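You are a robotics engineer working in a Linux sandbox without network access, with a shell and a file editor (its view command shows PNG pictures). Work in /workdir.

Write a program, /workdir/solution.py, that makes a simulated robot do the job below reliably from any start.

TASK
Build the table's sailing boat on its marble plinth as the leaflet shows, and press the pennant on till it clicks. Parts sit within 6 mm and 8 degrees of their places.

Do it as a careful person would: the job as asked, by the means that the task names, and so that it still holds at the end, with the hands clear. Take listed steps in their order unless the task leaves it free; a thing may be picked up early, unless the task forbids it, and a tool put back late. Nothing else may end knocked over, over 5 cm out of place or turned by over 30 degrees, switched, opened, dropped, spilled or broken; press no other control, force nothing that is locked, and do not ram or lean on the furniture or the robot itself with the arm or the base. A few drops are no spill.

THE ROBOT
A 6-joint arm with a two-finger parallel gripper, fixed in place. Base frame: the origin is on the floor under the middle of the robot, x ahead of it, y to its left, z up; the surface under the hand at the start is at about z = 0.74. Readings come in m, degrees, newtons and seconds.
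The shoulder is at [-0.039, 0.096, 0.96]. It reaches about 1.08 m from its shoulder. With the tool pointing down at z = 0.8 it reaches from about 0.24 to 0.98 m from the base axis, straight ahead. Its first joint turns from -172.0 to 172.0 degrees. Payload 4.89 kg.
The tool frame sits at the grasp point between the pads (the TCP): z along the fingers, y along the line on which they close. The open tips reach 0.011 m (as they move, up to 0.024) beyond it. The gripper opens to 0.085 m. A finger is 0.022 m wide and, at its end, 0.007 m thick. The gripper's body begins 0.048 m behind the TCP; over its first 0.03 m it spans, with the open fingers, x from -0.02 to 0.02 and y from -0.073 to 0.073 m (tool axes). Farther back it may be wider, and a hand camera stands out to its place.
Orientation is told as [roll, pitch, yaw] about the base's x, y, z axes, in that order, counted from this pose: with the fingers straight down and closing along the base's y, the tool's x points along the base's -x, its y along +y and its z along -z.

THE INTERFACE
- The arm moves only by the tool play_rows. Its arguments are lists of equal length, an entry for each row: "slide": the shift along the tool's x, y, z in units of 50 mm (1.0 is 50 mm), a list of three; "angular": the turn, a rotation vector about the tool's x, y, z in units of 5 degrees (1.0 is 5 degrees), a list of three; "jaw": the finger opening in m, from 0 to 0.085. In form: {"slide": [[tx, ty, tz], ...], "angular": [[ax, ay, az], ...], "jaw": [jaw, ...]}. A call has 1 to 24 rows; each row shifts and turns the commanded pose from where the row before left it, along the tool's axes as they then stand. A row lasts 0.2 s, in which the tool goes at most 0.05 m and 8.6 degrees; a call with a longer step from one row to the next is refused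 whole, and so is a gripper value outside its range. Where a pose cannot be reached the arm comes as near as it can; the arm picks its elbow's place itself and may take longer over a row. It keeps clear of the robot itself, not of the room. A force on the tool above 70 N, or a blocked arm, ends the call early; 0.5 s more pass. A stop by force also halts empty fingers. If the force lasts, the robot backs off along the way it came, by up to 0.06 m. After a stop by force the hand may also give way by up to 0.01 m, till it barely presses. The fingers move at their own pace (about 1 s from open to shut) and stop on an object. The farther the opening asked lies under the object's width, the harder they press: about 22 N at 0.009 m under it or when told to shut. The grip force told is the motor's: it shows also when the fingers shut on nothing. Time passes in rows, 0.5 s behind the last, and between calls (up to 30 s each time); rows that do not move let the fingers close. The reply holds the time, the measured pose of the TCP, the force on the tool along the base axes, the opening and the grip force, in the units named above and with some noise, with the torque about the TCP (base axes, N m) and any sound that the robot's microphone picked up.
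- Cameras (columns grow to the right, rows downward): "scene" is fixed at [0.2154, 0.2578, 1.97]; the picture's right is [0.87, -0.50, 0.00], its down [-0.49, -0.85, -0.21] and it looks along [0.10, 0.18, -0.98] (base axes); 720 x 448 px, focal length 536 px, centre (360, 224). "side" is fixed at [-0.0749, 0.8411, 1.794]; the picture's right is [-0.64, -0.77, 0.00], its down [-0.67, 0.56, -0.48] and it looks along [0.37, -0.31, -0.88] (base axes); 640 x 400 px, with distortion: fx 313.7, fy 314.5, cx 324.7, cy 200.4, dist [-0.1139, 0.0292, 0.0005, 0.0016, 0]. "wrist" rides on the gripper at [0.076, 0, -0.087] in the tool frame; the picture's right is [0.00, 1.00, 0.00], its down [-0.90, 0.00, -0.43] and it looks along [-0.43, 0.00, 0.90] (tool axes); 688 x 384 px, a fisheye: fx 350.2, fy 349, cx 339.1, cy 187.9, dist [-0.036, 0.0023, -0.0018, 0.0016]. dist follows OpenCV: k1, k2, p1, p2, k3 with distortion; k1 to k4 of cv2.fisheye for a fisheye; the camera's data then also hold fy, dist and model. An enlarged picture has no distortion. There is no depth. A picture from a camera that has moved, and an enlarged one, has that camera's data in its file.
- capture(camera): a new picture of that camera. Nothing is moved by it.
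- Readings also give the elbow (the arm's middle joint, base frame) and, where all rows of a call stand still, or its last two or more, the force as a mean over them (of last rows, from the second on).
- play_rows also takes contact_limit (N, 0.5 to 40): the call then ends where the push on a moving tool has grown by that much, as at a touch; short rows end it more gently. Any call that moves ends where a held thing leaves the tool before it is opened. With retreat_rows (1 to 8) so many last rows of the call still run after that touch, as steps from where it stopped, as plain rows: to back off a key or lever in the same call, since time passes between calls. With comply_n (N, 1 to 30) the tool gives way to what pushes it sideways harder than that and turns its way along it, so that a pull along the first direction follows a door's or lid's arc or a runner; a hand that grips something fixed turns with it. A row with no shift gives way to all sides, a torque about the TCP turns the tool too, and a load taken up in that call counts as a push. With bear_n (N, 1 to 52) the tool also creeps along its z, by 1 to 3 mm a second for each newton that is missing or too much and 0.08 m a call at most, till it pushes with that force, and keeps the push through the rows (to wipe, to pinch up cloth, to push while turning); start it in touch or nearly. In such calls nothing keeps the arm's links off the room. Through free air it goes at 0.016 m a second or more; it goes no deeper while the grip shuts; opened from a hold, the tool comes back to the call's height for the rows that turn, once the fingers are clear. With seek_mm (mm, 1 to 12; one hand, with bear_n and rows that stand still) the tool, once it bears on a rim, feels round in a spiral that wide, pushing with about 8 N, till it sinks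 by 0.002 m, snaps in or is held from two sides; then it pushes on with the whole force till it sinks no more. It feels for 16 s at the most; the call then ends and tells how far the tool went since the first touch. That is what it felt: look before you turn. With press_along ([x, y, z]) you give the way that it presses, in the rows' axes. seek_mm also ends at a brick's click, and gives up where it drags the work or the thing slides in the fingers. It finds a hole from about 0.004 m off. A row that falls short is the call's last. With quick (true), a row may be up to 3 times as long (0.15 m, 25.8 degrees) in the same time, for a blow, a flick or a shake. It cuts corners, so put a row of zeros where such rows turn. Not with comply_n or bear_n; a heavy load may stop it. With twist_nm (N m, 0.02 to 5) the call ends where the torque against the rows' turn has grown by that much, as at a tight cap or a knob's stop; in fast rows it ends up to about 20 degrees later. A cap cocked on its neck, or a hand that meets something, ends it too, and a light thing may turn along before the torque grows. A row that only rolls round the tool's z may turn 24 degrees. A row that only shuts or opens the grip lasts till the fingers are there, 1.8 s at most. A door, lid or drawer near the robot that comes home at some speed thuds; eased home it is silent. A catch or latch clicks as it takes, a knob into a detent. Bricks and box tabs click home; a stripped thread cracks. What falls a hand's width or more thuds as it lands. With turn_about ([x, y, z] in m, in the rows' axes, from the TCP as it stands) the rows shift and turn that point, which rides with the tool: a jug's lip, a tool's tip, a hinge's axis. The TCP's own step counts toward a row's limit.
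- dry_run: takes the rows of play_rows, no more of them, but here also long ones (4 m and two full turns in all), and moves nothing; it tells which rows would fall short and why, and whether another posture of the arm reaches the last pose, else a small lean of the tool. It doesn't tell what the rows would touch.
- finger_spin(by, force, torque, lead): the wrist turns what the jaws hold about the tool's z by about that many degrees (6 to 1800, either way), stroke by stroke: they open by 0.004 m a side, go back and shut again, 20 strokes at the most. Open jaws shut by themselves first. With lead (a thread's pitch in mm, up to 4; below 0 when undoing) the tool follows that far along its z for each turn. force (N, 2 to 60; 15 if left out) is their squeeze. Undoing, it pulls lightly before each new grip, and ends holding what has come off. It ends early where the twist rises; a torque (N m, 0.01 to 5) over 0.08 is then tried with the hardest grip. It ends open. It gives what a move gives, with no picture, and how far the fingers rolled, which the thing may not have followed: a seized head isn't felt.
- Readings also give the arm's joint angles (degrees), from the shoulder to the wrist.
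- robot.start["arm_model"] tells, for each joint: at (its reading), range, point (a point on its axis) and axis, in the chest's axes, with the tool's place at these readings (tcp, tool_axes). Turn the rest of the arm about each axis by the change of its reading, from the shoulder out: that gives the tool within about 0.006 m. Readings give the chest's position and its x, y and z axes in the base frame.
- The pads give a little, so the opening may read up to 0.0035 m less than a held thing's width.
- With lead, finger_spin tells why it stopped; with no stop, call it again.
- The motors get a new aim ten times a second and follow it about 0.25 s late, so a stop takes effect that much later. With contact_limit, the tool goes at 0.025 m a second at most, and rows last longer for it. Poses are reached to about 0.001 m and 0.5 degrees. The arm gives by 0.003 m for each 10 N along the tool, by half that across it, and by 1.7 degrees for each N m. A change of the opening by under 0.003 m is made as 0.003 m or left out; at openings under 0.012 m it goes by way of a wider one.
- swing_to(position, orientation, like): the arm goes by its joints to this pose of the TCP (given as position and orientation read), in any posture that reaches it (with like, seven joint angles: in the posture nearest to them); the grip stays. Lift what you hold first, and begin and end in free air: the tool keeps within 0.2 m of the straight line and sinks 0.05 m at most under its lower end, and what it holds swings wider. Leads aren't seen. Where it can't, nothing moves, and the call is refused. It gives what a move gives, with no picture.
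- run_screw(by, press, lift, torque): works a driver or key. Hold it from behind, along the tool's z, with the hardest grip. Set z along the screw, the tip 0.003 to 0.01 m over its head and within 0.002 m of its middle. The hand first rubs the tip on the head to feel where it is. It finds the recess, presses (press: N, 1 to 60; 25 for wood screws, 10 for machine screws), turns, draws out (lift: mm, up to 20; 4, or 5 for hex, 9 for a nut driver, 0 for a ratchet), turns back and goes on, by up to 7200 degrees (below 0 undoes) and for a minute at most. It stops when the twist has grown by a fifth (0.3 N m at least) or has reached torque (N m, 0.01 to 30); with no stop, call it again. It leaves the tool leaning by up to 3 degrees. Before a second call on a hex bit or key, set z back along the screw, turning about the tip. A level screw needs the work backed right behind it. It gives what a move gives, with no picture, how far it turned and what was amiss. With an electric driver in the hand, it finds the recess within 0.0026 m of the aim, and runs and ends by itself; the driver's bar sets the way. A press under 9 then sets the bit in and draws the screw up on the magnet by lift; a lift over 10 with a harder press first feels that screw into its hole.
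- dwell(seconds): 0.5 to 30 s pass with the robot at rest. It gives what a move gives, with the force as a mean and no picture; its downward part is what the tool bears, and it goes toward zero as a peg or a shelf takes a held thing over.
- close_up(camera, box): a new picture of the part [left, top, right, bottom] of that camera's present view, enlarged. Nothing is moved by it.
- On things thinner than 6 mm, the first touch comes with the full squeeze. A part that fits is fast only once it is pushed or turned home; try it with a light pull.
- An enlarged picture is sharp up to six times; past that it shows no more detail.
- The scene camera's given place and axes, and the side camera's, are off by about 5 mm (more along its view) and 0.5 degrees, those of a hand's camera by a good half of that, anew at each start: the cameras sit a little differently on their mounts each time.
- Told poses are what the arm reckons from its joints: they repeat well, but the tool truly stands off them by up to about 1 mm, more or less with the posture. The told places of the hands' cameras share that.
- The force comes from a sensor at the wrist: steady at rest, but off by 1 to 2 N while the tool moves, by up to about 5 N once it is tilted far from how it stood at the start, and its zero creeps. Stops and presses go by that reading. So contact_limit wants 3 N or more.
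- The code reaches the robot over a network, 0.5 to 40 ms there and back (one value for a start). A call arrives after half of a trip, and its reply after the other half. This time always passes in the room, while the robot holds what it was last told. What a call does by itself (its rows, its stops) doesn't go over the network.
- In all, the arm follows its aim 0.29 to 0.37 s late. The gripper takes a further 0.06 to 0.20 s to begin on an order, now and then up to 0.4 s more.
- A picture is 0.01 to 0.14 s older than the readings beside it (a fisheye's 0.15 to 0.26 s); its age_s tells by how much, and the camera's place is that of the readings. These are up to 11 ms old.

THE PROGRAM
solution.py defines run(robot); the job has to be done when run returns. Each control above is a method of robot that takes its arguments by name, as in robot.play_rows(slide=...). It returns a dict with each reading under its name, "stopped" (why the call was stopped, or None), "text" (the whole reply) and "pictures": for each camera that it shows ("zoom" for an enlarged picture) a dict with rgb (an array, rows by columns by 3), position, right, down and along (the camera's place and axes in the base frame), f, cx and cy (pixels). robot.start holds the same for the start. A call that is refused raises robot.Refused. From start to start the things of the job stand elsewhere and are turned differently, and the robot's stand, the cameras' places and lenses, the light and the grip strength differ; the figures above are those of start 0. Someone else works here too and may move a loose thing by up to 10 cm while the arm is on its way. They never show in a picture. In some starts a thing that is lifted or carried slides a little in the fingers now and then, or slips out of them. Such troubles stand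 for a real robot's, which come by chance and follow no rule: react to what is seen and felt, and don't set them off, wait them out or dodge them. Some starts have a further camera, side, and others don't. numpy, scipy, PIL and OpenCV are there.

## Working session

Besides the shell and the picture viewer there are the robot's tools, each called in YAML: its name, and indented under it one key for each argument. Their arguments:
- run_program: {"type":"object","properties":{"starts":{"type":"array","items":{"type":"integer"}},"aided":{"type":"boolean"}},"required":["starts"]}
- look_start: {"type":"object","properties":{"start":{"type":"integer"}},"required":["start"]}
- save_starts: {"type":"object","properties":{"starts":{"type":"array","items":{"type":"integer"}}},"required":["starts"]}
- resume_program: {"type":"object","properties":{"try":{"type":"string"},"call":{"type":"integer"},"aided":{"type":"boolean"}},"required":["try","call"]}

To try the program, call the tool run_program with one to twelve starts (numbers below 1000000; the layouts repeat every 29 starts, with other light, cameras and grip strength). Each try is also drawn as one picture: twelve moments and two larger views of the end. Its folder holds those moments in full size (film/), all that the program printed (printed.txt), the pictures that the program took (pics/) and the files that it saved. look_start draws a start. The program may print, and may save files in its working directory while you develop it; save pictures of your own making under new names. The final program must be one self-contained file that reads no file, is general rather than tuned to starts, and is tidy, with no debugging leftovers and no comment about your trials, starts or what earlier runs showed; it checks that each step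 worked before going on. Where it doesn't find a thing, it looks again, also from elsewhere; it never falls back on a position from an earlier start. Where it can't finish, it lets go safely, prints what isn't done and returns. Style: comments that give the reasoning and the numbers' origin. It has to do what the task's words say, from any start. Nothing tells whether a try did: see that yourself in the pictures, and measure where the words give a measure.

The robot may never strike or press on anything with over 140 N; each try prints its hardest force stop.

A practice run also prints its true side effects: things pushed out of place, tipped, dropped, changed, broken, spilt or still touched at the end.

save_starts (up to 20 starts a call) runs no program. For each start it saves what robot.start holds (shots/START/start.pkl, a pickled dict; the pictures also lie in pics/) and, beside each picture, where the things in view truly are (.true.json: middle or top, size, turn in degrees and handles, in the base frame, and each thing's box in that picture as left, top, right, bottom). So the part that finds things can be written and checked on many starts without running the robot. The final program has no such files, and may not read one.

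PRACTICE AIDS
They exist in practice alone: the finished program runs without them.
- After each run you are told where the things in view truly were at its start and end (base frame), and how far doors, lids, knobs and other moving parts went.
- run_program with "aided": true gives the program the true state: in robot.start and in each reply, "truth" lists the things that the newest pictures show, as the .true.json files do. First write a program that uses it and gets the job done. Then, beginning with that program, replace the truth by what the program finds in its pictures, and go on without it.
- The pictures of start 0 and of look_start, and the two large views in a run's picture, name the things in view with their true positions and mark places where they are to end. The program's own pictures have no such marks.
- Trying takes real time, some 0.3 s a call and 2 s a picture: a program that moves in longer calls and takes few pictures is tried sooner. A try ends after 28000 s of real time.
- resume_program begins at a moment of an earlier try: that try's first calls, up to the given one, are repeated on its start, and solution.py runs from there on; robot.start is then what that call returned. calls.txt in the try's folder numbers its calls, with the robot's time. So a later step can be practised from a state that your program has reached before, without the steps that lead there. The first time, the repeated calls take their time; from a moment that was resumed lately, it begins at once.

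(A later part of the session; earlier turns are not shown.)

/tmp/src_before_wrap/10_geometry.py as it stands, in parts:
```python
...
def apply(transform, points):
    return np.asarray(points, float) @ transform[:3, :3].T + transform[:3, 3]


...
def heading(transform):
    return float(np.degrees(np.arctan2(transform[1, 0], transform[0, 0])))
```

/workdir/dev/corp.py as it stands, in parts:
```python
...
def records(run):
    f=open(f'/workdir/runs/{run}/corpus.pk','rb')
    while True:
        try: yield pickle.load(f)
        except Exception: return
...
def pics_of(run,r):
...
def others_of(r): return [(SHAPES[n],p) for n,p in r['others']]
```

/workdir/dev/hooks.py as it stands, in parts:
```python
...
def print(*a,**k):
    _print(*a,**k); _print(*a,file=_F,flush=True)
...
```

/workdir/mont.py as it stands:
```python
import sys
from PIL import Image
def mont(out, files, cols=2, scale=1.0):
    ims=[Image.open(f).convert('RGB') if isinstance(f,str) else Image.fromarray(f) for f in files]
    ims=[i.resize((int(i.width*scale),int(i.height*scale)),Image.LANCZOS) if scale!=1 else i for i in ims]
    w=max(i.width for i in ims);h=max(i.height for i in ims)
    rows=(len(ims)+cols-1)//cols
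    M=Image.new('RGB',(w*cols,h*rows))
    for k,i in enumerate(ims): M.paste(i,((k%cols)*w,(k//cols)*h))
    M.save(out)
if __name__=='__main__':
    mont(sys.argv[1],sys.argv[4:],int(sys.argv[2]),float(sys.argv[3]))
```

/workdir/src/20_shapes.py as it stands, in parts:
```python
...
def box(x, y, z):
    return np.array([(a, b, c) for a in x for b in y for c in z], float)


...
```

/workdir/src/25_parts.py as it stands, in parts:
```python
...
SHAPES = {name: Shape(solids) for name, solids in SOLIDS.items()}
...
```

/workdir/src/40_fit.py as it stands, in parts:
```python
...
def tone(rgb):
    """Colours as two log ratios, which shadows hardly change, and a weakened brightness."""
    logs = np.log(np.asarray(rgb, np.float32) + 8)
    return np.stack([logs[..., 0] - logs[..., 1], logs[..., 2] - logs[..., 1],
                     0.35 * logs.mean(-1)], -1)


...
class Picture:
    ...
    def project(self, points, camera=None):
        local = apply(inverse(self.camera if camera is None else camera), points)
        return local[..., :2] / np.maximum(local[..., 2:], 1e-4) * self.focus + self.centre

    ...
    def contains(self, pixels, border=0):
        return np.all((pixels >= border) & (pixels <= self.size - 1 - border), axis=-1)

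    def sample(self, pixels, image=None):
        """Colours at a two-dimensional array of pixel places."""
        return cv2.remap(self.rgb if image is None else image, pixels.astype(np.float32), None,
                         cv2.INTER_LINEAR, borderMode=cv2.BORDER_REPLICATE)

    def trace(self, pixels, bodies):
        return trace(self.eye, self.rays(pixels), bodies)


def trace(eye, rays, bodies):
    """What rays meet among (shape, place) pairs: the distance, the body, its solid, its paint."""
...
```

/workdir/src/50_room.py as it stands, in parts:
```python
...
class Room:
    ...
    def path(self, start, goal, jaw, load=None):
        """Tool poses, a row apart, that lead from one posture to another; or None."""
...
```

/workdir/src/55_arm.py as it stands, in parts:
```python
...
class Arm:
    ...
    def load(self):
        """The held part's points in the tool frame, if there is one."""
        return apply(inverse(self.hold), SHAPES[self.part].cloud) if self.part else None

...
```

```bash
cd /workdir; grep -a AUDIT runs/041_*/log.txt | cut -c1-200; cat sm.sh; sed -n '/build hull/,$p' runs/041_start98/log.txt | grep -av presence | cut -c1-200 | head -190
```

```text
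runs/041_start69/log.txt:[275   446]    AUDIT moved hull [-1.  0.  3.] since 274 during rudder
runs/041_start69/log.txt:[275   446]    AUDIT moved cabin [-1.  0.  3.] since 274 during rudder
runs/041_start69/log.txt:[275   446]    AUDIT moved lifebuoy [-1.  0.  5.] since 274 during rudder
runs/041_start69/log.txt:[275   446]    AUDIT moved wheel [-2.  0.  0.] since 274 during rudder
runs/041_start69/log.txt:[276   448]   AUDIT moved hull [ 1.  0. -3.] since 275 during rudder
runs/041_start69/log.txt:[276   448]   AUDIT moved cabin [ 2.  0. -3.] since 275 during rudder
runs/041_start69/log.txt:[276   448]   AUDIT moved lifebuoy [ 2.  0. -5.] since 275 during rudder
runs/041_start69/log.txt:[276   448]   AUDIT moved wheel [2. 0. 0.] since 275 during rudder
runs/041_start77/log.txt:[304   472]    AUDIT moved hull [-1.  0.  2.] since 303 during rudder
runs/041_start77/log.txt:[304   472]    AUDIT moved cabin [-1.  1.  2.] since 303 during rudder
runs/041_start77/log.txt:[304   472]    AUDIT moved lifebuoy [-1.  1.  4.] since 303 during rudder
runs/041_start77/log.txt:[305   474]   AUDIT moved hull [ 1.  0. -2.] since 304 during rudder
runs/041_start77/log.txt:[305   474]   AUDIT moved cabin [ 1. -1. -2.] since 304 during rudder
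runs/041_start77/log.txt:[305   474]   AUDIT moved lifebuoy [ 1. -1. -4.] since 304 during rudder
runs/041_start90/log.txt:[261   424]    AUDIT moved hull [-1.  0.  2.] since 260 during rudder
runs/041_start90/log.txt:[261   424]    AUDIT moved cabin [-2.  0.  2.] since 260 during rudder
runs/041_start90/log.txt:[261   424]    AUDIT moved lifebuoy [-2.  0.  4.] since 260 during rudder
runs/041_start90/log.txt:[262   425]   AUDIT moved hull [ 1.  0. -2.] since 261 during rudder
runs/041_start90/log.txt:[262   425]   AUDIT moved cabin [ 2.  0. -2.] since 261 during rudder
runs/041_start90/log.txt:[262   425]   AUDIT moved lifebuoy [ 2.  0. -4.] since 261 during rudder
runs/041_start90/log.txt:[262   425]   AUDIT moved wheel [2. 0. 0.] since 261 during rudder
runs/041_start92/log.txt:[337   575]    AUDIT moved hull [0. 1. 2.] since 336 during rudder
runs/041_start92/log.txt:[337   575]    AUDIT moved cabin [0. 1. 2.] since 336 during rudder
runs/041_start92/log.txt:[337   575]    AUDIT moved lifebuoy [-1.  1.  3.] since 336 during rudder
runs/041_start92/log.txt:[338   576]   AUDIT moved hull [ 0.  0. -2.] since 337 during rudder
runs/041_start92/log.txt:[338   576]   AUDIT moved cabin [ 1. -1. -2.] since 337 during rudder
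runs/041_start92/log.txt:[338   576]   AUDIT moved lifebuoy [ 1. -1. -3.] since 337 during rudder
runs/041_start94/log.txt:[ 32    82]    AUDIT moved hull [-55.  81.   0.] since 31 during None
runs/041_start96/log.txt:[259   437]    AUDIT moved hull [-1.  0.  2.] since 258 during rudder
runs/041_start96/log.txt:[259   437]    AUDIT moved cabin [-1.  1.  2.] since 258 during rudder
runs/041_start96/log.txt:[259   437]    AUDIT moved lifebuoy [-1.  1.  3.] since 258 during rudder
runs/041_start96/log.txt:[260   438]   AUDIT moved hull [ 1.  0. -2.] since 259 during rudder
runs/041_start96/log.txt:[260   438]   AUDIT moved cabin [ 1. -1. -2.] since 259 during rudder
runs/041_start96/log.txt:[260   438]   AUDIT moved lifebuoy [ 1. -1. -3.] since 259 during rudder
runs/041_start96/log.txt:[335   553]    AUDIT moved wheel [ 1. -1.  2.] since 334 during jib
runs/041_start96/log.txt:[335   553]    AUDIT moved rudder [0. 0. 3.] since 334 during jib
runs/041_start96/log.txt:[335   553]    AUDIT moved mizzen [ 1. -1.  3.] since 334 during jib
runs/041_start96/log.txt:[336   555]   AUDIT moved wheel [-1.  1. -2.] since 335 during jib
runs/041_start96/log.txt:[336   555]   AUDIT moved rudder [ 0.  0. -3.] since 335 during jib
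runs/041_start96/log.txt:[336   555]   AUDIT moved mizzen [-1.  1. -3.] since 335 during jib
runs/041_start97/log.txt:[269   437]    AUDIT moved hull [-1.  1.  2.] since 268 during rudder
runs/041_start97/log.txt:[269   437]    AUDIT moved cabin [0. 1. 2.] since 268 during rudder
runs/041_start97/log.txt:[269   437]    AUDIT moved lifebuoy [-1.  1.  3.] since 268 during rudder
runs/041_start97/log.txt:[270   438]   AUDIT moved hull [ 1. -1. -2.] since 269 during rudder
runs/041_start97/log.txt:[270   438]   AUDIT moved cabin [ 1. -1. -2.] since 269 during rudder
runs/041_start97/log.txt:[270   438]   AUDIT moved lifebuoy [ 1. -1. -3.] since 269 during rudder
runs/041_start98/log.txt:[145   224]    AUDIT moved plinth [-2.  0.  0.] since 144 during hull
#!/bin/bash
# sm.sh run... : short story of a run
for r in "$@"; do echo "=== $r"; grep -a "Trying again\|Looking again\|Not done\|is built\|-> False\|heard\|relocate\|lay_down\|study$\|shove\|Traceback\|Error\|LONG\|find \|stays\|TEST DROP\|leant" $(ls runs/$r/log.txt 2>/dev/null || echo runs/$r/printed.txt) | grep -av "^\[ *[0-9]* *[0-9]*\]  find " | sed 's/stopped in row \([0-9]*\): the force on the tool changed.*/TOUCH \1/; s/; the commanded pose.*//' | cut -c1-140 | uniq -c | sed 's/^ *1 //'; done
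[ 40    95] build hull
[ 40    95]  refresh
[ 41    95]  pick hull
[ 41    95]   route
[ 41    95]   route -> plinth w 0.058 tcp [-0.    0.   -3.08] z [ 0.  0. -1.] 1.2s
[ 45   103]   fit#64 hull q=0.95 d=0.01 moved [-0.69 -0.78  0.2 ] [ 0.05 -0.02 -0.01] err [-0.5  -0.64  0.03]
[ 45   103]   grasp 0.058
[ 47   106]    . 8 5 [271.3 758.6 794.9] F [-0.7, 0.6, 0.2] w 0.0705 
[ 48   108]    . 7 5 [271.1 758.6 782.7] F [-0.3, 0.3, -0.5] w 0.0705 
[ 54   113]    feel [-0.15  0.22 -0.19] [270.6 759.4 783.1] 0.0705
[ 57   117]   feel [-0.11 -0.19 -2.97] [270.5 759.6 790.7] 0.0573
[ 59   119]   feel [-0.02  0.33 -2.53] [270.8 759.9 802.9] 0.0573
[ 59   119]  take_aim 0.35
[ 63   129]   fit#65 hull q=0.50 d=0.64 moved [-0.21 -0.13  0.49] [ 0.25 -1.39  0.35] err [-3.68  0.68  2.87]
[ 63   129]   fit#66 hull q=0.50 d=0.64 moved [-0.22 -0.13  0.49] [ 0.24 -1.4   0.35] err [-3.67  0.68  2.87]
[ 63   129]  take_aim -> False
[ 63   129]  study
[ 67   133]   fit#67 hull q=0.90 d=0.25 moved [-4.79 -0.65 -2.24] [ 1.26 -6.52 -0.35] err [-1.56 -0.03 -1.43]
[ 67   133]  study -> True
[ 67   133]  take_aim 0.6
[ 70   138]   fit#68 hull q=0.93 d=0.00 moved [-0.61  0.58  0.26] [ 0.57  0.06 -0.43] err [-0.1  -0.05  0.25]
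[ 70   138]   fit#69 plinth q=0.69 d=0.35 moved [ 0.67  0.19 -0.45] [-0.01  0.02 -0.07] err [-0.23 -0.54 -0.47]
[ 70   138]  take_aim -> True
[ 70   138]  lower
[ 71   139]   enter 0.016 -0.004
[ 77   145]    . 23 4 [234.6 655.4 830.1] F [-0.3, -0.2, -2.0] w 0.0573 stopped in row 7: the force on the tool changed by as much as was asked; the commanded pose now lies on the row's line, as far a
[ 78   147]    . 21 7 [234.9 655.2 829.7] F [2.1, 0.8, -1.6] w 0.0573 stopped in row 6: the force on the tool changed by as much as was asked; the commanded pose now lies on the row's line, as far alo
[ 85   154]    . 23 4 [233.3 654.6 829.8] F [0.1, 0.1, -1.7] w 0.0573 stopped in row 6: the force on the tool changed by as much as was asked; the commanded pose now lies on the row's line, as far alo
[ 86   155]    . 20 7 [233.4 654.6 829.8] F [0.3, 0.0, -2.1] w 0.0573 stopped in row 5: the force on the tool changed by as much as was asked; the commanded pose now lies on the row's line, as far alo
[ 93   162]    . 23 4 [234.  654.  829.6] F [0.2, -0.3, -2.2] w 0.0573 stopped in row 6: the force on the tool changed by as much as was asked; the commanded pose now lies on the row's line, as far al
[ 94   164]    . 20 7 [234.9 654.  829. ] F [0.6, -0.4, -2.2] w 0.0573 stopped in row 6: the force on the tool changed by as much as was asked; the commanded pose now lies on the row's line, as far al
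[101   171]    . 23 4 [236.8 655.  827.4] F [0.7, -0.3, -2.1] w 0.0573 stopped in row 8: the force on the tool changed by as much as was asked; the commanded pose now lies on the row's line, as far al
[102   173]    . 18 7 [237.1 654.8 827.1] F [2.7, 0.7, -1.6] w 0.0573 stopped in row 5: the force on the tool changed by as much as was asked; the commanded pose now lies on the row's line, as far alo
[105   176]    . 23 4 [234.  656.3 829. ] F [0.4, 0.0, -2.0] w 0.0573 stopped in row 6: the force on the tool changed by as much as was asked; the commanded pose now lies on the row's line, as far alo
[106   178]    . 20 7 [234.2 657.  829.3] F [0.6, -0.2, -2.2] w 0.0573 stopped in row 5: the force on the tool changed by as much as was asked; the commanded pose now lies on the row's line, as far al
[107   179]   enter -> False
[108   180]  lower -> False
[108   180]  study
[112   186]   fit#70 hull q=0.91 d=0.30 moved [ 0.01 -0.51 -0.15] [ 1.17 -1.94 -0.28] err [-0.83 -0.06 -0.83]
[112   186]  study -> True
[112   186]  take_aim 0.7
[115   190]   fit#71 hull q=0.92 d=0.00 moved [-0.29  0.33  0.45] [ 0.63  0.17 -0.4 ] err [-0.43 -0.46 -0.07]
[115   190]   fit#72 plinth q=0.87 d=0.22 moved [-0.11 -0.57  0.51] [-0.    0.01 -0.  ] err [-0.13  0.02  0.04]
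[115   190]  take_aim -> True
[115   190]  lower
[116   192]   enter 0.016 -0.004
[122   198]    . 24 4 [234.9 655.  829.1] F [0.0, -0.1, -2.2] w 0.0573 stopped in row 7: the force on the tool changed by as much as was asked; the commanded pose now lies on the row's line, as far al
[123   199]    . 20 7 [235.3 654.9 828.6] F [2.1, 0.6, -1.2] w 0.0573 stopped in row 6: the force on the tool changed by as much as was asked; the commanded pose now lies on the row's line, as far alo
[126   203]    . 23 4 [232.5 653.8 829.8] F [0.0, 0.3, -1.5] w 0.0573 stopped in row 6: the force on the tool changed by as much as was asked; the commanded pose now lies on the row's line, as far alo
[127   205]    . 20 7 [233.3 654.  829.2] F [0.6, -0.3, -1.6] w 0.0573 stopped in row 5: the force on the tool changed by as much as was asked; the commanded pose now lies on the row's line, as far al
[134   212]    . 23 4 [235.7 654.1 828.9] F [0.0, 0.4, -2.1] w 0.0573 stopped in row 7: the force on the tool changed by as much as was asked; the commanded pose now lies on the row's line, as far alo
[135   213]    . 19 7 [236.8 654.2 827.4] F [2.2, 0.3, -1.7] w 0.0573 stopped in row 6: the force on the tool changed by as much as was asked; the commanded pose now lies on the row's line, as far alo
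[142   221]    . 24 4 [235.7 656.1 827.2] F [0.1, -0.2, -1.8] w 0.0573 stopped in row 9: the force on the tool changed by as much as was asked; the commanded pose now lies on the row's line, as far al
[143   222]    . 18 7 [236.6 656.2 826.4] F [2.8, 1.0, -2.0] w 0.0573 stopped in row 5: the force on the tool changed by as much as was asked; the commanded pose now lies on the row's line, as far alo
[145   224]    AUDIT moved plinth [-2.  0.  0.] since 144 during hull
[150   230]    . 24 4 [233.5 656.9 827.8] F [-0.2, -0.4, -2.1] w 0.0573 stopped in row 9: the force on the tool changed by as much as was asked; the commanded pose now lies on the row's line, as far a
[151   232]    . 18 7 [234.  656.8 827.2] F [2.0, 0.9, -1.9] w 0.0573 stopped in row 5: the force on the tool changed by as much as was asked; the commanded pose now lies on the row's line, as far alo
[152   233]   enter -> False
[153   234]  lower -> False
[153   234]  study
[157   240]   fit#73 hull q=0.90 d=0.29 moved [ 0.1  -0.55  0.05] [ 1.18 -4.47 -0.24] err [-1.05 -0.02 -0.22]
[157   240]  study -> True
[157   240]  take_aim 0.8
[160   244]   fit#74 hull q=0.87 d=0.37 moved [-0.68  0.67  0.04] [ 0.31 -1.62 -0.32] err [-1.41  0.25 -0.18]
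[160   244]   fit#75 plinth q=0.87 d=0.18 moved [ 2.37  0.21 -0.42] [-0.01  0.01 -0.01] err [-0.5  -0.17 -0.38]
[160   244]  take_aim -> True
[160   244]  lower
[161   246]   enter 0.016 -0.004
[167   252]    . 23 4 [231.6 655.1 827.4] F [0.7, 0.0, -1.8] w 0.0573 stopped in row 8: the force on the tool changed by as much as was asked; the commanded pose now lies on the row's line, as far alo
[168   254]    . 19 7 [232.6 654.8 826.4] F [2.7, 0.8, -1.1] w 0.0573 stopped in row 6: the force on the tool changed by as much as was asked; the commanded pose now lies on the row's line, as far alo
[175   261]    . 23 4 [230.  655.  828.4] F [0.9, -0.4, -2.0] w 0.0573 stopped in row 7: the force on the tool changed by as much as was asked; the commanded pose now lies on the row's line, as far al
[176   262]    . 20 7 [230.9 654.9 827.5] F [3.7, 1.0, -3.2] w 0.0573 stopped in row 6: the force on the tool changed by as much as was asked; the commanded pose now lies on the row's line, as far alo
[183   270]    . 24 4 [230.  653.4 827.9] F [0.7, 0.2, -2.2] w 0.0573 stopped in row 7: the force on the tool changed by as much as was asked; the commanded pose now lies on the row's line, as far alo
[184   271]    . 20 7 [230.4 653.7 827.6] F [0.4, 0.5, -2.3] w 0.0573 stopped in row 6: the force on the tool changed by as much as was asked; the commanded pose now lies on the row's line, as far alo
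[191   279]    . 24 4 [231.3 653.4 827. ] F [0.1, 1.1, -3.1] w 0.0573 stopped in row 9: the force on the tool changed by as much as was asked; the commanded pose now lies on the row's line, as far alo
[192   281]    . 19 7 [232.2 653.7 826.2] F [0.1, 0.8, -2.6] w 0.0573 stopped in row 6: the force on the tool changed by as much as was asked; the commanded pose now lies on the row's line, as far alo
[199   288]    . 22 4 [234.7 653.5 825.8] F [0.1, -0.1, -1.7] w 0.0573 stopped in row 8: the force on the tool changed by as much as was asked; the commanded pose now lies on the row's line, as far al
[200   290]    . 17 7 [235.3 653.5 824.4] F [0.0, 0.3, -2.3] w 0.0573 stopped in row 6: the force on the tool changed by as much as was asked; the commanded pose now lies on the row's line, as far alo
[200   290]   enter -> False
[201   292]  lower -> False
[201   292]  lay_down
[203   300]   . 24 3.5 [215.1 457.  865.6] F [-0.3, -0.4, -2.2] w 0.0573 
[204   305]   . 24 3.5 [214.9 457.6 823.1] F [-0.3, -0.8, -2.3] w 0.0573 stopped in row 24: the force on the tool changed by as much as was asked; the commanded pose now lies on the row's line, as far
[206   308]   identify hull
[209   311]    fit#76 hull q=0.95 d=0.02 moved [-3.43 -0.48  0.71] [-0.02  0.2  -0.46] err [ 0.71 -0.33  0.71]
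[209   311]    fit#77 hull q=0.20 d=0.88 moved [-0.05  0.74  0.01] [ 0.   -0.01  1.57] err [ 18.5  -10.28   0.01]
[209   311]    fit#78 hull q=0.04 d=0.93 moved [-0.13  0.38  0.89] [ 0.01  0.84 -0.35] err [ 4.   -3.91 -1.61]
[209   311]    fit#79 hull q=0.04 d=0.94 moved [ 0.08 -0.43  0.96] [-0.    0.52  0.24] err [ 4.75 -2.   -1.64]
[209   311]    fit#80 hull q=0.03 d=0.95 moved [ 0.18 -0.57  1.24] [ 0.03 -1.39 -0.65] err [ 17.97 -12.4   -1.65]
[209   311]   identify -> True
[209   311]  refresh
[210   311]  pick hull
[210   311]   route
[210   311]   route -> plinth w 0.058 tcp [-0.    0.   -3.08] z [ 0.  0. -1.] 0.0s
[214   320]   fit#81 hull q=0.96 d=0.00 moved [ 0.06  0.5  -0.37] [ 0.02 -0.17  0.01] err [ 0.36 -0.72  0.34]
[214   320]   grasp 0.058
[217   324]    . 8 5 [206.8 460.8 796.5] F [0.5, -0.4, 0.0] w 0.0705 
[218   326]    . 7 5 [207.1 460.1 783.7] F [-0.5, 0.3, 0.2] w 0.0705 
[224   331]    feel [-0.39  0.17 -0.03] [206.6 462.2 783.9] 0.0705
[227   335]   feel [-0.22 -0.75 -2.54] [206.2 461.7 791.8] 0.0573
[229   338]   feel [-0.19 -0.02 -2.77] [206.3 462.1 803.6] 0.0573
[229   338]  take_aim 0.35
[232   340]   fit#82 hull q=0.92 d=0.00 moved [ 0.11  0.99 -0.87] [-0.25 -0.06 -0.11] err [-0.05 -0.17  0.12]
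[232   340]   fit#83 plinth q=0.83 d=0.23 moved [-0.85  0.49 -0.07] [ 0.01 -0.01 -0.01] err [ 0.35 -0.66 -0.44]
[232   340]  take_aim -> True
[232   340]  lower
[233   342]   enter 0.016 -0.004
[239   348]    . 23 4 [238.3 655.  828.3] F [-0.1, 0.2, -1.9] w 0.0573 stopped in row 8: the force on the tool changed by as much as was asked; the commanded pose now lies on the row's line, as far al
[240   350]    . 19 7 [238.9 655.1 827.4] F [1.8, 0.1, -1.4] w 0.0573 stopped in row 6: the force on the tool changed by as much as was asked; the commanded pose now lies on the row's line, as far alo
[247   357]    . 24 4 [237.6 655.1 828.2] F [1.2, -0.1, -2.8] w 0.0573 stopped in row 8: the force on the tool changed by as much as was asked; the commanded pose now lies on the row's line, as far al
[248   359]    . 19 7 [237.6 655.1 828.3] F [0.9, -0.5, -2.9] w 0.0573 stopped in row 6: the force on the tool changed by as much as was asked; the commanded pose now lies on the row's line, as far al
[255   366]    . 24 4 [238.9 653.5 827.3] F [0.7, -0.3, -2.5] w 0.0573 stopped in row 8: the force on the tool changed by as much as was asked; the commanded pose now lies on the row's line, as far al
[256   368]    . 18 7 [239.2 653.6 826.5] F [0.5, -0.3, -2.9] w 0.0573 stopped in row 6: the force on the tool changed by as much as was asked; the commanded pose now lies on the row's line, as far al
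[263   376]    . 23 4 [239.6 655.  825.8] F [-0.1, -0.2, -2.9] w 0.0573 stopped in row 10: the force on the tool changed by as much as was asked; the commanded pose now lies on the row's line, as far 
[264   377]    . 17 7 [239.9 655.  825.5] F [0.4, 0.3, -2.8] w 0.0573 stopped in row 5: the force on the tool changed by as much as was asked; the commanded pose now lies on the row's line, as far alo
[271   385]    . 23 4 [239.  655.9 826.4] F [1.4, -0.6, -2.6] w 0.0573 stopped in row 9: the force on the tool changed by as much as was asked; the commanded pose now lies on the row's line, as far al
[272   387]    . 18 7 [239.4 656.  826. ] F [1.0, 0.0, -2.3] w 0.0573 stopped in row 6: the force on the tool changed by as much as was asked; the commanded pose now lies on the row's line, as far alo
[273   388]   enter -> False
[274   390]  lower -> False
[274   390]  study
[278   395]   fit#84 hull q=0.91 d=0.31 moved [ 0.43 -0.07  0.73] [ 0.59 -4.88 -0.33] err [-1.02 -0.13 -0.25]
[278   395]  study -> True
[278   395]  take_aim 0.6
[281   399]   fit#85 hull q=0.93 d=0.01 moved [-0.19  0.83  0.25] [-0.    0.08 -0.32] err [-0.12 -0.6   0.42]
[281   399]   fit#86 plinth q=0.69 d=0.28 moved [2.57 0.28 0.24] [-0.01 -0.    0.02] err [-1.22 -0.92 -0.21]
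[281   399]  take_aim -> True
[281   399]  lower
[282   401]   enter 0.016 -0.004
[288   407]    . 24 4 [237.1 654.8 827.8] F [0.9, 0.2, -1.6] w 0.0573 stopped in row 8: the force on the tool changed by as much as was asked; the commanded pose now lies on the row's line, as far alo
[289   408]    . 20 7 [237.7 654.6 827.1] F [2.6, 1.0, -1.7] w 0.0573 stopped in row 5: the force on the tool changed by as much as was asked; the commanded pose now lies on the row's line, as far alo
[296   416]    . 23 4 [235.4 652.7 828.4] F [0.4, -0.1, -2.2] w 0.0573 stopped in row 7: the force on the tool changed by as much as was asked; the commanded pose now lies on the row's line, as far al
[297   417]    . 20 7 [235.5 652.7 828.4] F [0.4, -0.3, -2.1] w 0.0573 stopped in row 5: the force on the tool changed by as much as was asked; the commanded pose now lies on the row's line, as far al
[304   424]    . 24 4 [237.2 653.  827.1] F [0.3, -0.2, -2.1] w 0.0573 stopped in row 9: the force on the tool changed by as much as was asked; the commanded pose now lies on the row's line, as far al
[305   426]    . 19 7 [238.1 652.9 825.9] F [1.1, -0.1, -2.0] w 0.0573 stopped in row 6: the force on the tool changed by as much as was asked; the commanded pose now lies on the row's line, as far al
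[309   431]    . 23 4 [237.8 655.7 826. ] F [0.4, -0.1, -2.4] w 0.0573 stopped in row 9: the force on the tool changed by as much as was asked; the commanded pose now lies on the row's line, as far al
[310   433]    . 18 7 [237.9 655.8 825.9] F [0.7, 0.1, -2.2] w 0.0573 stopped in row 5: the force on the tool changed by as much as was asked; the commanded pose now lies on the row's line, as far alo
[317   439]    . 24 4 [234.7 655.6 830.9] F [0.4, 0.2, -2.2] w 0.0573 stopped in row 4: the force on the tool changed by as much as was asked; the commanded pose now lies on the row's line, as far alo
[318   441]    . 23 7 [235.6 656.  827.9] F [1.2, 0.2, -2.0] w 0.0573 stopped in row 8: the force on the tool changed by as much as was asked; the commanded pose now lies on the row's line, as far alo
[319   442]   enter -> False
[320   444]  lower -> False
[320   444]  study
[324   449]   fit#87 hull q=0.91 d=0.21 moved [0.12 0.07 0.  ] [ 0.66 -1.66 -0.34] err [-0.59  0.31 -0.77]
[324   449]  study -> True
[324   449]  take_aim 0.7
[327   453]   fit#88 hull q=0.36 d=0.82 moved [-0.03  0.61  0.2 ] [-0.98 -0.07  0.6 ] err [-0.21 -0.38  1.71]
[327   453]   fit#89 hull q=0.40 d=0.66 moved [-0.93  0.47  0.05] [-0.71 -0.32  0.93] err [ 0.62 -0.55  1.57]
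[327   453]   fit#90 plinth q=0.69 d=0.27 moved [ 0.02  0.2  -0.34] [-0.01 -0.   -0.02] err [-0.24 -1.12 -0.55]
[327   453]  take_aim -> True
[327   453]  lower
[328   455]   enter 0.016 -0.004
[332   459]    . 23 4 [236.2 654.5 829.1] F [0.2, -0.3, -2.1] w 0.0573 stopped in row 5: the force on the tool changed by as much as was asked; the commanded pose now lies on the row's line, as far al
[333   460]    . 21 7 [236.2 654.5 829.2] F [1.1, 0.1, -2.3] w 0.0573 stopped in row 6: the force on the tool changed by as much as was asked; the commanded pose now lies on the row's line, as far alo
[339   466]    . 23 4 [233.6 654.7 830.8] F [0.2, -0.1, -2.7] w 0.0573 stopped in row 3: the force on the tool changed by as much as was asked; the commanded pose now lies on the row's line, as far al
[340   467]    . 23 7 [233.7 654.8 830.7] F [0.2, 0.2, -2.2] w 0.0573 stopped in row 5: the force on the tool changed by as much as was asked; the commanded pose now lies on the row's line, as far alo
[346   473]    . 24 4 [233.5 652.5 830.7] F [-0.2, 1.1, -1.8] w 0.0573 stopped in row 4: the force on the tool changed by as much as was asked; the commanded pose now lies on the row's line, as far al
[347   474]    . 23 7 [234.  652.5 830.8] F [-0.6, 1.9, -1.7] w 0.0573 stopped in row 6: the force on the tool changed by as much as was asked; the commanded pose now lies on the row's line, as far al
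[354   480]    . 24 4 [235.5 651.5 831.4] F [-0.4, 0.0, -2.1] w 0.0573 stopped in row 3: the force on the tool changed by as much as was asked; the commanded pose now lies on the row's line, as far al
[355   482]    . 24 7 [235.5 651.5 831.4] F [-0.5, 0.2, -2.4] w 0.0573 stopped in row 5: the force on the tool changed by as much as was asked; the commanded pose now lies on the row's line, as far al
[362   488]    . 24 4 [237.5 652.1 831.4] F [0.1, 0.2, -2.7] w 0.0573 stopped in row 3: the force on the tool changed by as much as was asked; the commanded pose now lies on the row's line, as far alo
[363   490]    . 24 7 [237.5 652.1 831.4] F [0.0, 0.4, -2.4] w 0.0573 stopped in row 5: the force on the tool changed by as much as was asked; the commanded pose now lies on the row's line, as far alo
[370   496]    . 23 4 [238.4 654.1 830.3] F [-0.4, 0.0, -2.2] w 0.0573 stopped in row 4: the force on the tool changed by as much as was asked; the commanded pose now lies on the row's line, as far al
[371   497]    . 23 7 [238.6 654.3 829.9] F [-0.5, -0.3, -2.2] w 0.0573 stopped in row 5: the force on the tool changed by as much as was asked; the commanded pose now lies on the row's line, as far a
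[378   504]    . 23 4 [237.2 655.8 829.6] F [0.5, 0.0, -2.4] w 0.0573 stopped in row 5: the force on the tool changed by as much as was asked; the commanded pose now lies on the row's line, as far alo
[379   506]    . 22 7 [237.7 655.8 826.9] F [0.9, -0.2, -1.9] w 0.0573 stopped in row 7: the force on the tool changed by as much as was asked; the commanded pose now lies on the row's line, as far al
[382   508]    aim off [2.06 0.67] [  66.    35.8   91.5  130.    96.5 -113.2]
[383   509]    aim off [2.48 0.65] [  66.    35.8   91.7  130.2   96.5 -113.3]
[384   510]    . 1  [235.4 657.  830.9] F [7.1, -1.7, -5.3] w 0.0573 
[384   510]    aim off [2.59 0.74] [  66.    35.9   91.5  130.    96.6 -113.1]
[386   513]    . 24 4 [234.  657.6 829.2] F [0.7, 0.1, -2.6] w 0.0573 stopped in row 8: the force on the tool changed by as much as was asked; the commanded pose now lies on the row's line, as far alo
[387   514]    . 21 7 [234.3 657.4 829.1] F [1.4, 0.0, -2.3] w 0.0573 stopped in row 5: the force on the tool changed by as much as was asked; the commanded pose now lies on the row's line, as far alo
[393   520]    . 24 4 [234.3 656.  828.8] F [1.5, -0.3, -3.1] w 0.0573 stopped in row 6: the force on the tool changed by as much as was asked; the commanded pose now lies on the row's line, as far al
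[394   522]    . 21 7 [234.8 656.2 828.3] F [0.9, 0.4, -3.1] w 0.0573 stopped in row 6: the force on the tool changed by as much as was asked; the commanded pose now lies on the row's line, as far alo
[395   523]   enter -> False
[396   525]  lower -> False
[396   525]  lay_down
[397   527]   . 8  [217.2 456.  897.5] F [0.2, -0.3, 0.0] w 0.0352 stopped in row 8: the held thing left the tool; the commanded pose is now the measured one
Trying again, as the hull has slipped out of the fingers.
[397   527]  find hull
[401   534]   fit#91 hull q=0.90 d=0.20 moved [ 3.59 -0.16 -0.74] [ 0.01  0.45 -0.03] err [-0.54  0.74 -0.21]
[401   534]   fit#92 hull q=0.82 d=0.64 moved [ 3.54  0.17 -0.9 ] [-0.06  2.01  0.14] err [ 4.19 -3.76 -0.21]
[401   534]   fit#93 hull q=0.16 d=0.78 moved [ 0.63 -0.31 -4.16] [-0.11 -3.53  0.25] err [ 64.32 -73.2   -0.21]
[401   534]   identify hull
[405   546]    fit#94 hull q=0.68 d=0.54 moved [-1.68 -0.18  0.24] [ 1.09  1.23 -0.17] err [ 0.74 -0.82 -0.23]
[405   546]    fit#95 hull q=0.29 d=0.80 moved [ 0.66  0.06 -0.2 ] [ 0.02 -2.04 -0.13] err [ 0.5   0.11 -0.19]
[405   546]    fit#96 hull q=0.04 d=0.92 moved [ 0.81  0.7  -1.53] [-0.03  1.86  0.84] err [ 37.57 -18.66   1.35]
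[405   546]    fit#97 hull q=0.06 d=0.89 moved [1.38 0.08 0.23] [-0.02 -1.14  0.52] err [10.8   4.8   1.35]
[405   546]    fit#98 hull q=0.03 d=0.94 moved [-2.24 -0.2  -0.53] [-0.01 -0.63  0.29] err [ 23.8  -46.18   1.37]
[408   551]    fit#99 hull q=0.80 d=0.62 moved [-0.68 -0.46  0.42] [ 1.17 -0.47 -1.5 ] err [ 0.85 -1.5  -0.03]
[408   551]    fit#100 hull q=0.11 d=0.93 moved [-2.25 -0.18  5.61] [ 8.4   3.91 -7.2 ] err [ 1.61  1.37 10.44]
[408   551]    fit#101 hull q=0.04 d=0.96 moved [-0.47  2.54 -3.35] [-4.55  3.37  0.4 ] err [ 33.38 -50.58  24.22]
```

View /workdir/runs/041_start98/film.png

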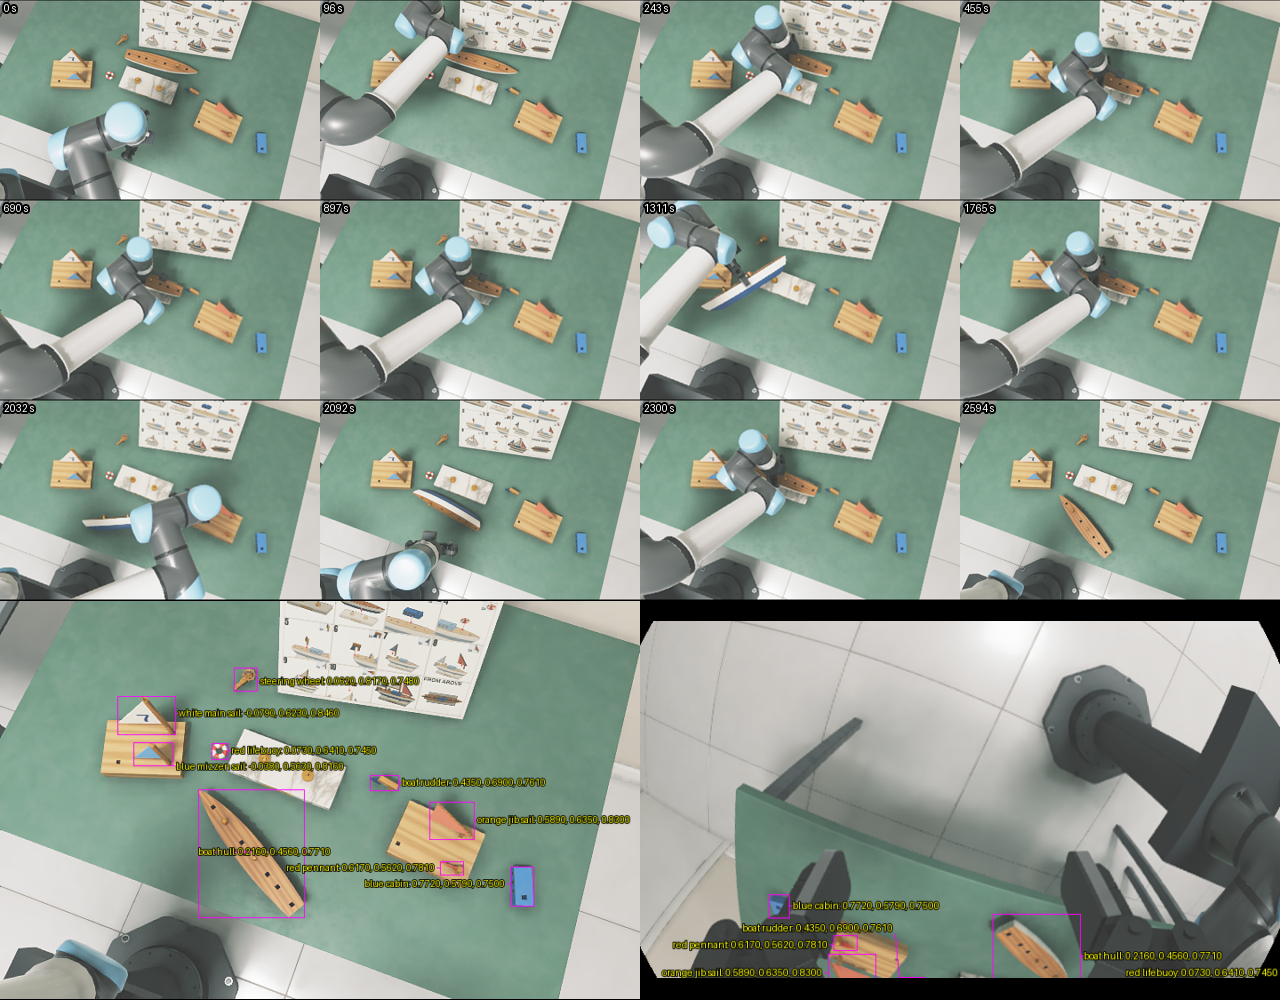

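```bash
cd /workdir; grep -a -A5 calibrate_wrist runs/041_start98/log.txt | cut -c1-200; for r in runs/030_* runs/034_* runs/04[01]_*; do echo -n "$r "; grep -a -A2 -m1 'calibrate \[' $r/log.txt | grep -a 'fit#' | sed 's/.*fit#[0-9]* \([a-z ]*\) q=\([0-9.]*\) d=\([0-9.]*\).*/\2\/\3;/' | tr '\n' ' '; echo; done; ls runs/041_start98/f0[12]*plinth.jpg
```

```text
[  9    24]  calibrate_wrist
[ 12    28]   fit#18 plinth q=0.94 d=0.08 moved [-2.41  2.21 -0.  ] [ 0.    0.01 -0.06] err [-0.33 -1.05 -0.01]
[ 25    50]   calibrate [ 0.45 -2.24 -0.57] [-0.25 -0.2   0.19] body [-0.79 -0.68 -0.  ] [ 0.01  0.02 -0.28] [0.85 0.14 2.57]
[ 25    50]   fit#19 plinth q=0.87 d=0.14 moved [ 0.01  0.   -0.01] [0.02 0.02 0.  ] err [ 0.45 -0.35 -0.01]
[ 25    50]   fit#20 plinth q=0.87 d=0.12 moved [-0.   -0.   -0.01] [-0.02 -0.02  0.  ] err [ 0.45 -0.75 -0.02]
[ 25    50]  fit#21 sail block q=0.94 d=0.01 moved [-0.04  0.04  0.  ] [ 0.   -0.   -0.23] err [ 0.55 -0.23  0.02]
runs/030_start30 0.89/0.11; 0.87/0.13; 
runs/030_start35 0.92/0.09; 0.91/0.10; 
runs/030_start44 0.86/0.13; 0.88/0.10; 
runs/030_start45 0.91/0.08; 0.88/0.12; 
runs/030_start46 0.86/0.14; 0.91/0.10; 
runs/030_start47 0.88/0.11; 0.85/0.14; 
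runs/030_start48 0.91/0.08; 0.88/0.12; 
runs/030_start58 0.92/0.07; 0.88/0.11; 
runs/030_start59 0.86/0.13; 0.88/0.11; 
runs/030_start60 0.90/0.09; 0.87/0.13; 
runs/030_start61 0.88/0.11; 0.92/0.07; 
runs/030_start62 0.86/0.13; 0.89/0.10; 
runs/034_start30 0.89/0.11; 0.87/0.13; 
runs/034_start63 0.86/0.13; 0.90/0.09; 
runs/034_start64 0.91/0.11; 0.92/0.09; 
runs/034_start65 0.87/0.13; 0.91/0.10; 
runs/034_start66 0.87/0.13; 0.91/0.09; 
runs/034_start67 0.92/0.08; 0.88/0.12; 
runs/040_start68 0.91/0.10; 0.87/0.13; 
runs/040_start69 0.86/0.13; 0.86/0.12; 
runs/040_start70 0.87/0.13; 0.91/0.10; 
runs/040_start71 0.88/0.10; 0.85/0.13; 
runs/040_start72 0.88/0.12; 0.92/0.08; 
runs/040_start73 0.88/0.11; 0.85/0.14; 
runs/040_start74 0.91/0.10; 0.87/0.13; 
runs/040_start75 0.86/0.14; 0.90/0.10; 
runs/040_start76 0.87/0.14; 0.90/0.10; 
runs/040_start77 0.86/0.13; 0.90/0.10; 
runs/040_start87 0.88/0.13; 0.91/0.09; 
runs/040_start88 0.85/0.14; 0.82/0.17; 
runs/041_start69 0.86/0.12; 0.86/0.13; 
runs/041_start77 0.86/0.13; 0.91/0.09; 
runs/041_start89 0.86/0.14; 0.89/0.11; 
runs/041_start90 0.90/0.10; 0.86/0.14; 
runs/041_start91 0.87/0.13; 0.91/0.09; 
runs/041_start92 0.88/0.11; 0.91/0.07; 
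runs/041_start93 0.90/0.12; 0.91/0.10; 
runs/041_start94 0.91/0.09; 0.87/0.13; 
runs/041_start95 0.90/0.10; 0.87/0.13; 
runs/041_start96 0.91/0.09; 0.88/0.12; 
runs/041_start97 0.86/0.14; 0.90/0.10; 
runs/041_start98 0.87/0.14; 0.87/0.12; 
runs/041_start98/f018_plinth.jpg
runs/041_start98/f019_plinth.jpg
runs/041_start98/f020_plinth.jpg
```

```bash
cd /workdir; python mont.py v/a.png 1 0.72 runs/041_start98/f019_plinth.jpg runs/041_start98/f020_plinth.jpg
```

```text
(no output)
```

View /workdir/v/a.png

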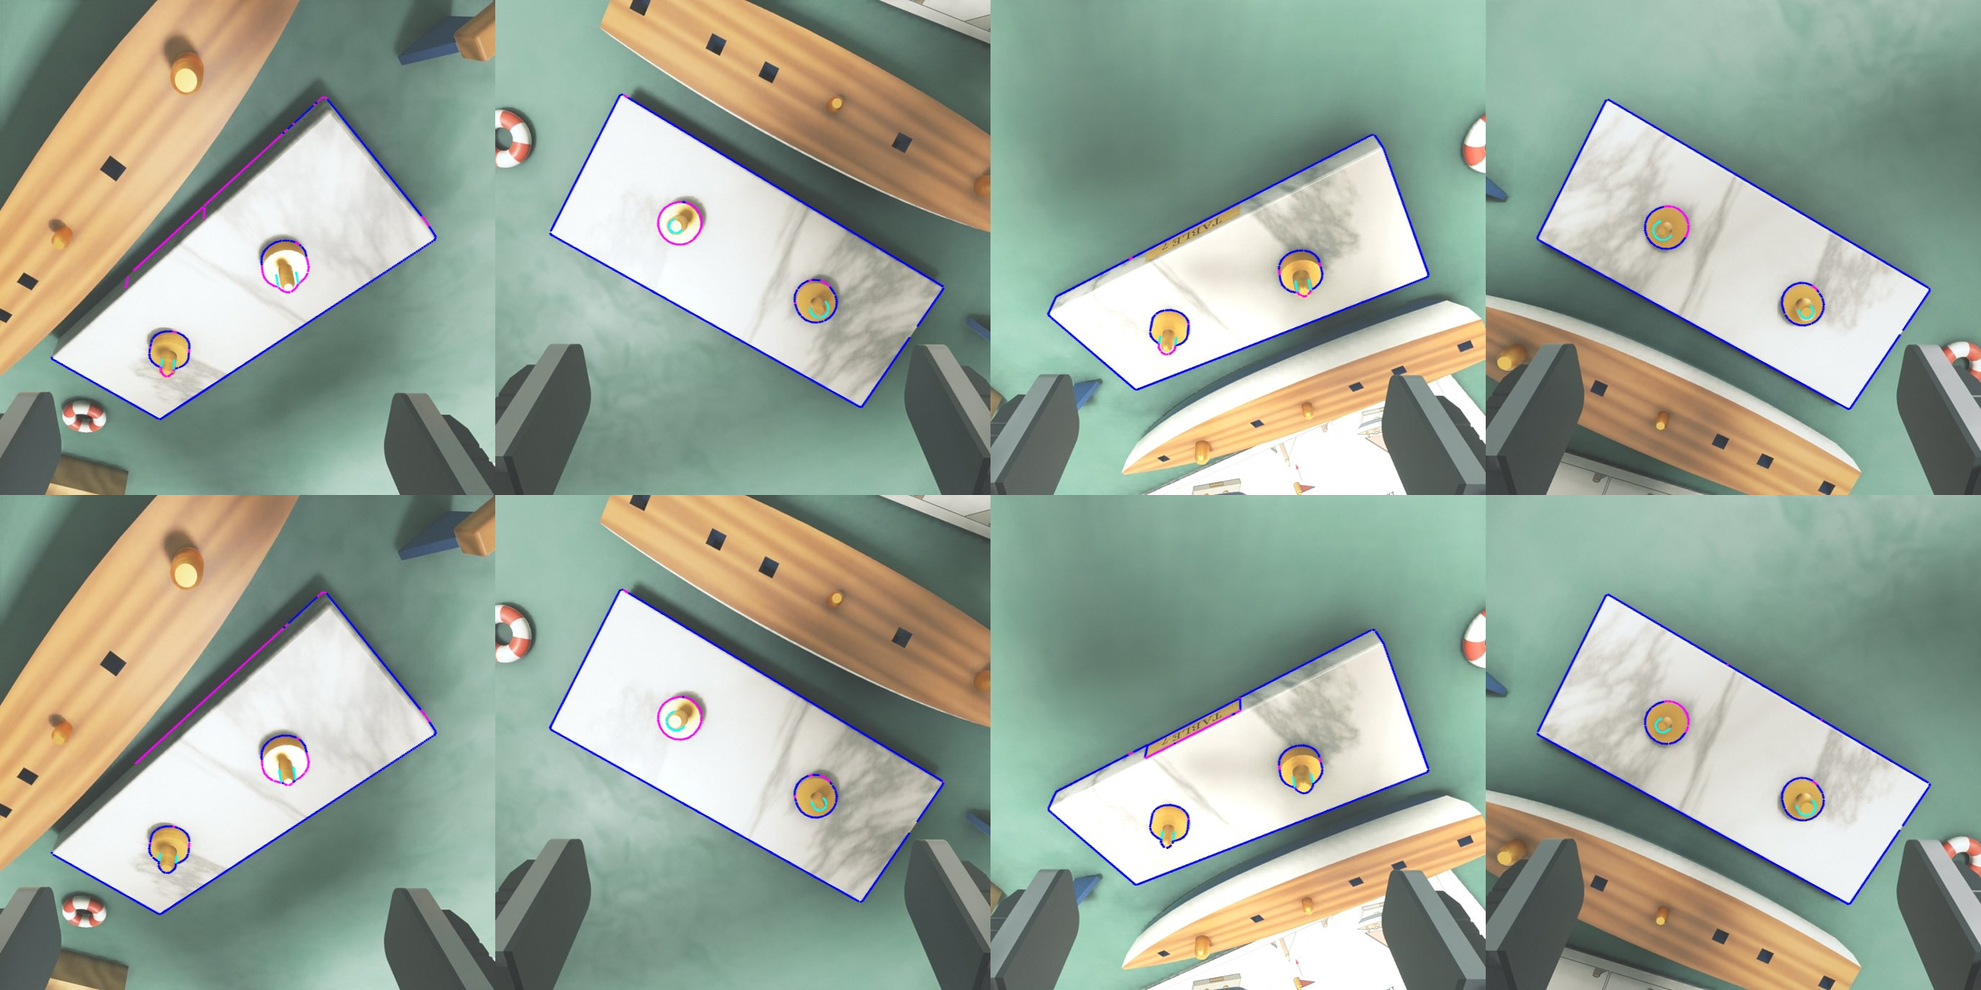

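```bash
cd /workdir/dev; cat > pl.py <<'EOF'
from corp import *
import sys
def plate_shows(place, pictures, others):
    spots = apply(place, box(range(-30, 31, 5), (-50.4,), (6, 10, 14)))
    total = []
    for picture in pictures:
        pixels = picture.project(spots)
        _, body, solid, _ = picture.trace(pixels, [(SHAPES["plinth"], place), *others, *picture.hand])
        red, blue, _ = tone(picture.sample(pixels[None])[0]).T
        ok=(body == 0) & (solid == 1) & picture.contains(pixels)
        total.append((int(ok.sum()), round(float(np.mean((red-blue)[ok])),2) if ok.any() else None))
    return total
for run in sorted(os.path.basename(r) for p in ('030_*','034_*','040_*','041_*') for r in glob.glob('/workdir/runs/'+p)):
    rs=[r for r in islice(records(run),30) if r['name']=='plinth' and len(r['pics'])==4]
    if not rs: continue
    pics=pics_of(run,rs[0]); t=rs[0]['truth']
    k=[k for k in t if 'turn' in k][0]
    rs.sort(key=lambda r:-np.cos(np.radians(heading(r['new'])-t[k])))
    print(run, *[[x for x in plate_shows(r['new'],pics,others_of(r)) if x[0]] for r in rs])
EOF
PYTHONPATH=.:$PYTHONPATH python pl.py; grep -n "def box" -A6 ../src/20_shapes.py; grep -n "PAINTS = " -A10 ../src/20_shapes.py
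```

```text
14:def box(x, y, z):
15-    return np.array([(a, b, c) for a in x for b in y for c in z], float)
16-
17-
18-def rounded_box(x, y, z, radius):
19-    """A box whose edges are rounded, with three facets to the quarter circle."""
20-    core = box(*[(low + radius, high - radius) for low, high in (x, y, z)])
5:PAINTS = {
6-    "table": (112, 150, 118), "wood": (181, 148, 94), "pine": (199, 177, 112),
7-    "brass": (174, 143, 76), "hole": (57, 62, 57), "blue": (102, 160, 185),
8-    "navy": (84, 115, 125), "red": (175, 103, 80), "orange": (180, 115, 84),
9-    "white": (238, 249, 214), "marble": (213, 223, 187), "hand": (44, 50, 46),
10-}
11-PAINT = {name: index for index, name in enumerate(PAINTS)}
12-
13-
14-def box(x, y, z):
15-    return np.array([(a, b, c) for a in x for b in y for c in z], float)Traceback (most recent call last):
  File "/workdir/dev/pl.py", line 17, in <module>
    k=[k for k in t if 'turn' in k][0]
      ~~~~~~~~~~~~~~~~~~~~~~~~~~~~~^^^
IndexError: list index out of range
```

```bash
cd /workdir/dev; python - <<'EOF'
import pickle
f=open('/workdir/runs/041_start98/corpus.pk','rb')
for i in range(20): r=pickle.load(f)
print(r['truth'])
EOF
```

```text
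{'name': 'marble plinth', 'centre': [0.25, 0.655, 0.763], 'size': [0.24, 0.1, 0.046], 'yaw': 0.0, 'tilt': 0, 'foot_top_z': [0.74, 0.786], 'call': 25}
```

```bash
cd /workdir/dev; sed -i "s/k=\[k for k in t if 'turn' in k\]\[0\]/k='yaw'/" pl.py; PYTHONPATH=.:$PYTHONPATH python pl.py
```

```text
030_start30 [] []
030_start35 [] []
030_start44 [] []
030_start45 [] []
030_start46 [] []
030_start47 [] []
030_start48 [] []
030_start58 [] []
030_start59 [] []
030_start60 [] []
030_start61 [] []
030_start62 [] []
034_start30 [] []
034_start63 [] []
034_start64 [] []
034_start65 [] []
034_start66 [] []
034_start67 [] []
040_start68 [] []
040_start69 [] []
040_start70 [] []
040_start71 [] []
040_start72 [] []
040_start73 [] []
040_start74 [] []
040_start75 [] []
040_start76 [] []
040_start77 [] []
040_start87 [] []
040_start88 [] []
041_start69 [] []
041_start77 [] []
041_start89 [] []
041_start90 [] []
041_start91 [] []
041_start92 [] []
041_start93 [] []
041_start94 [] []
041_start95 [] []
041_start96 [] []
041_start97 [] []
041_start98 [] []
```

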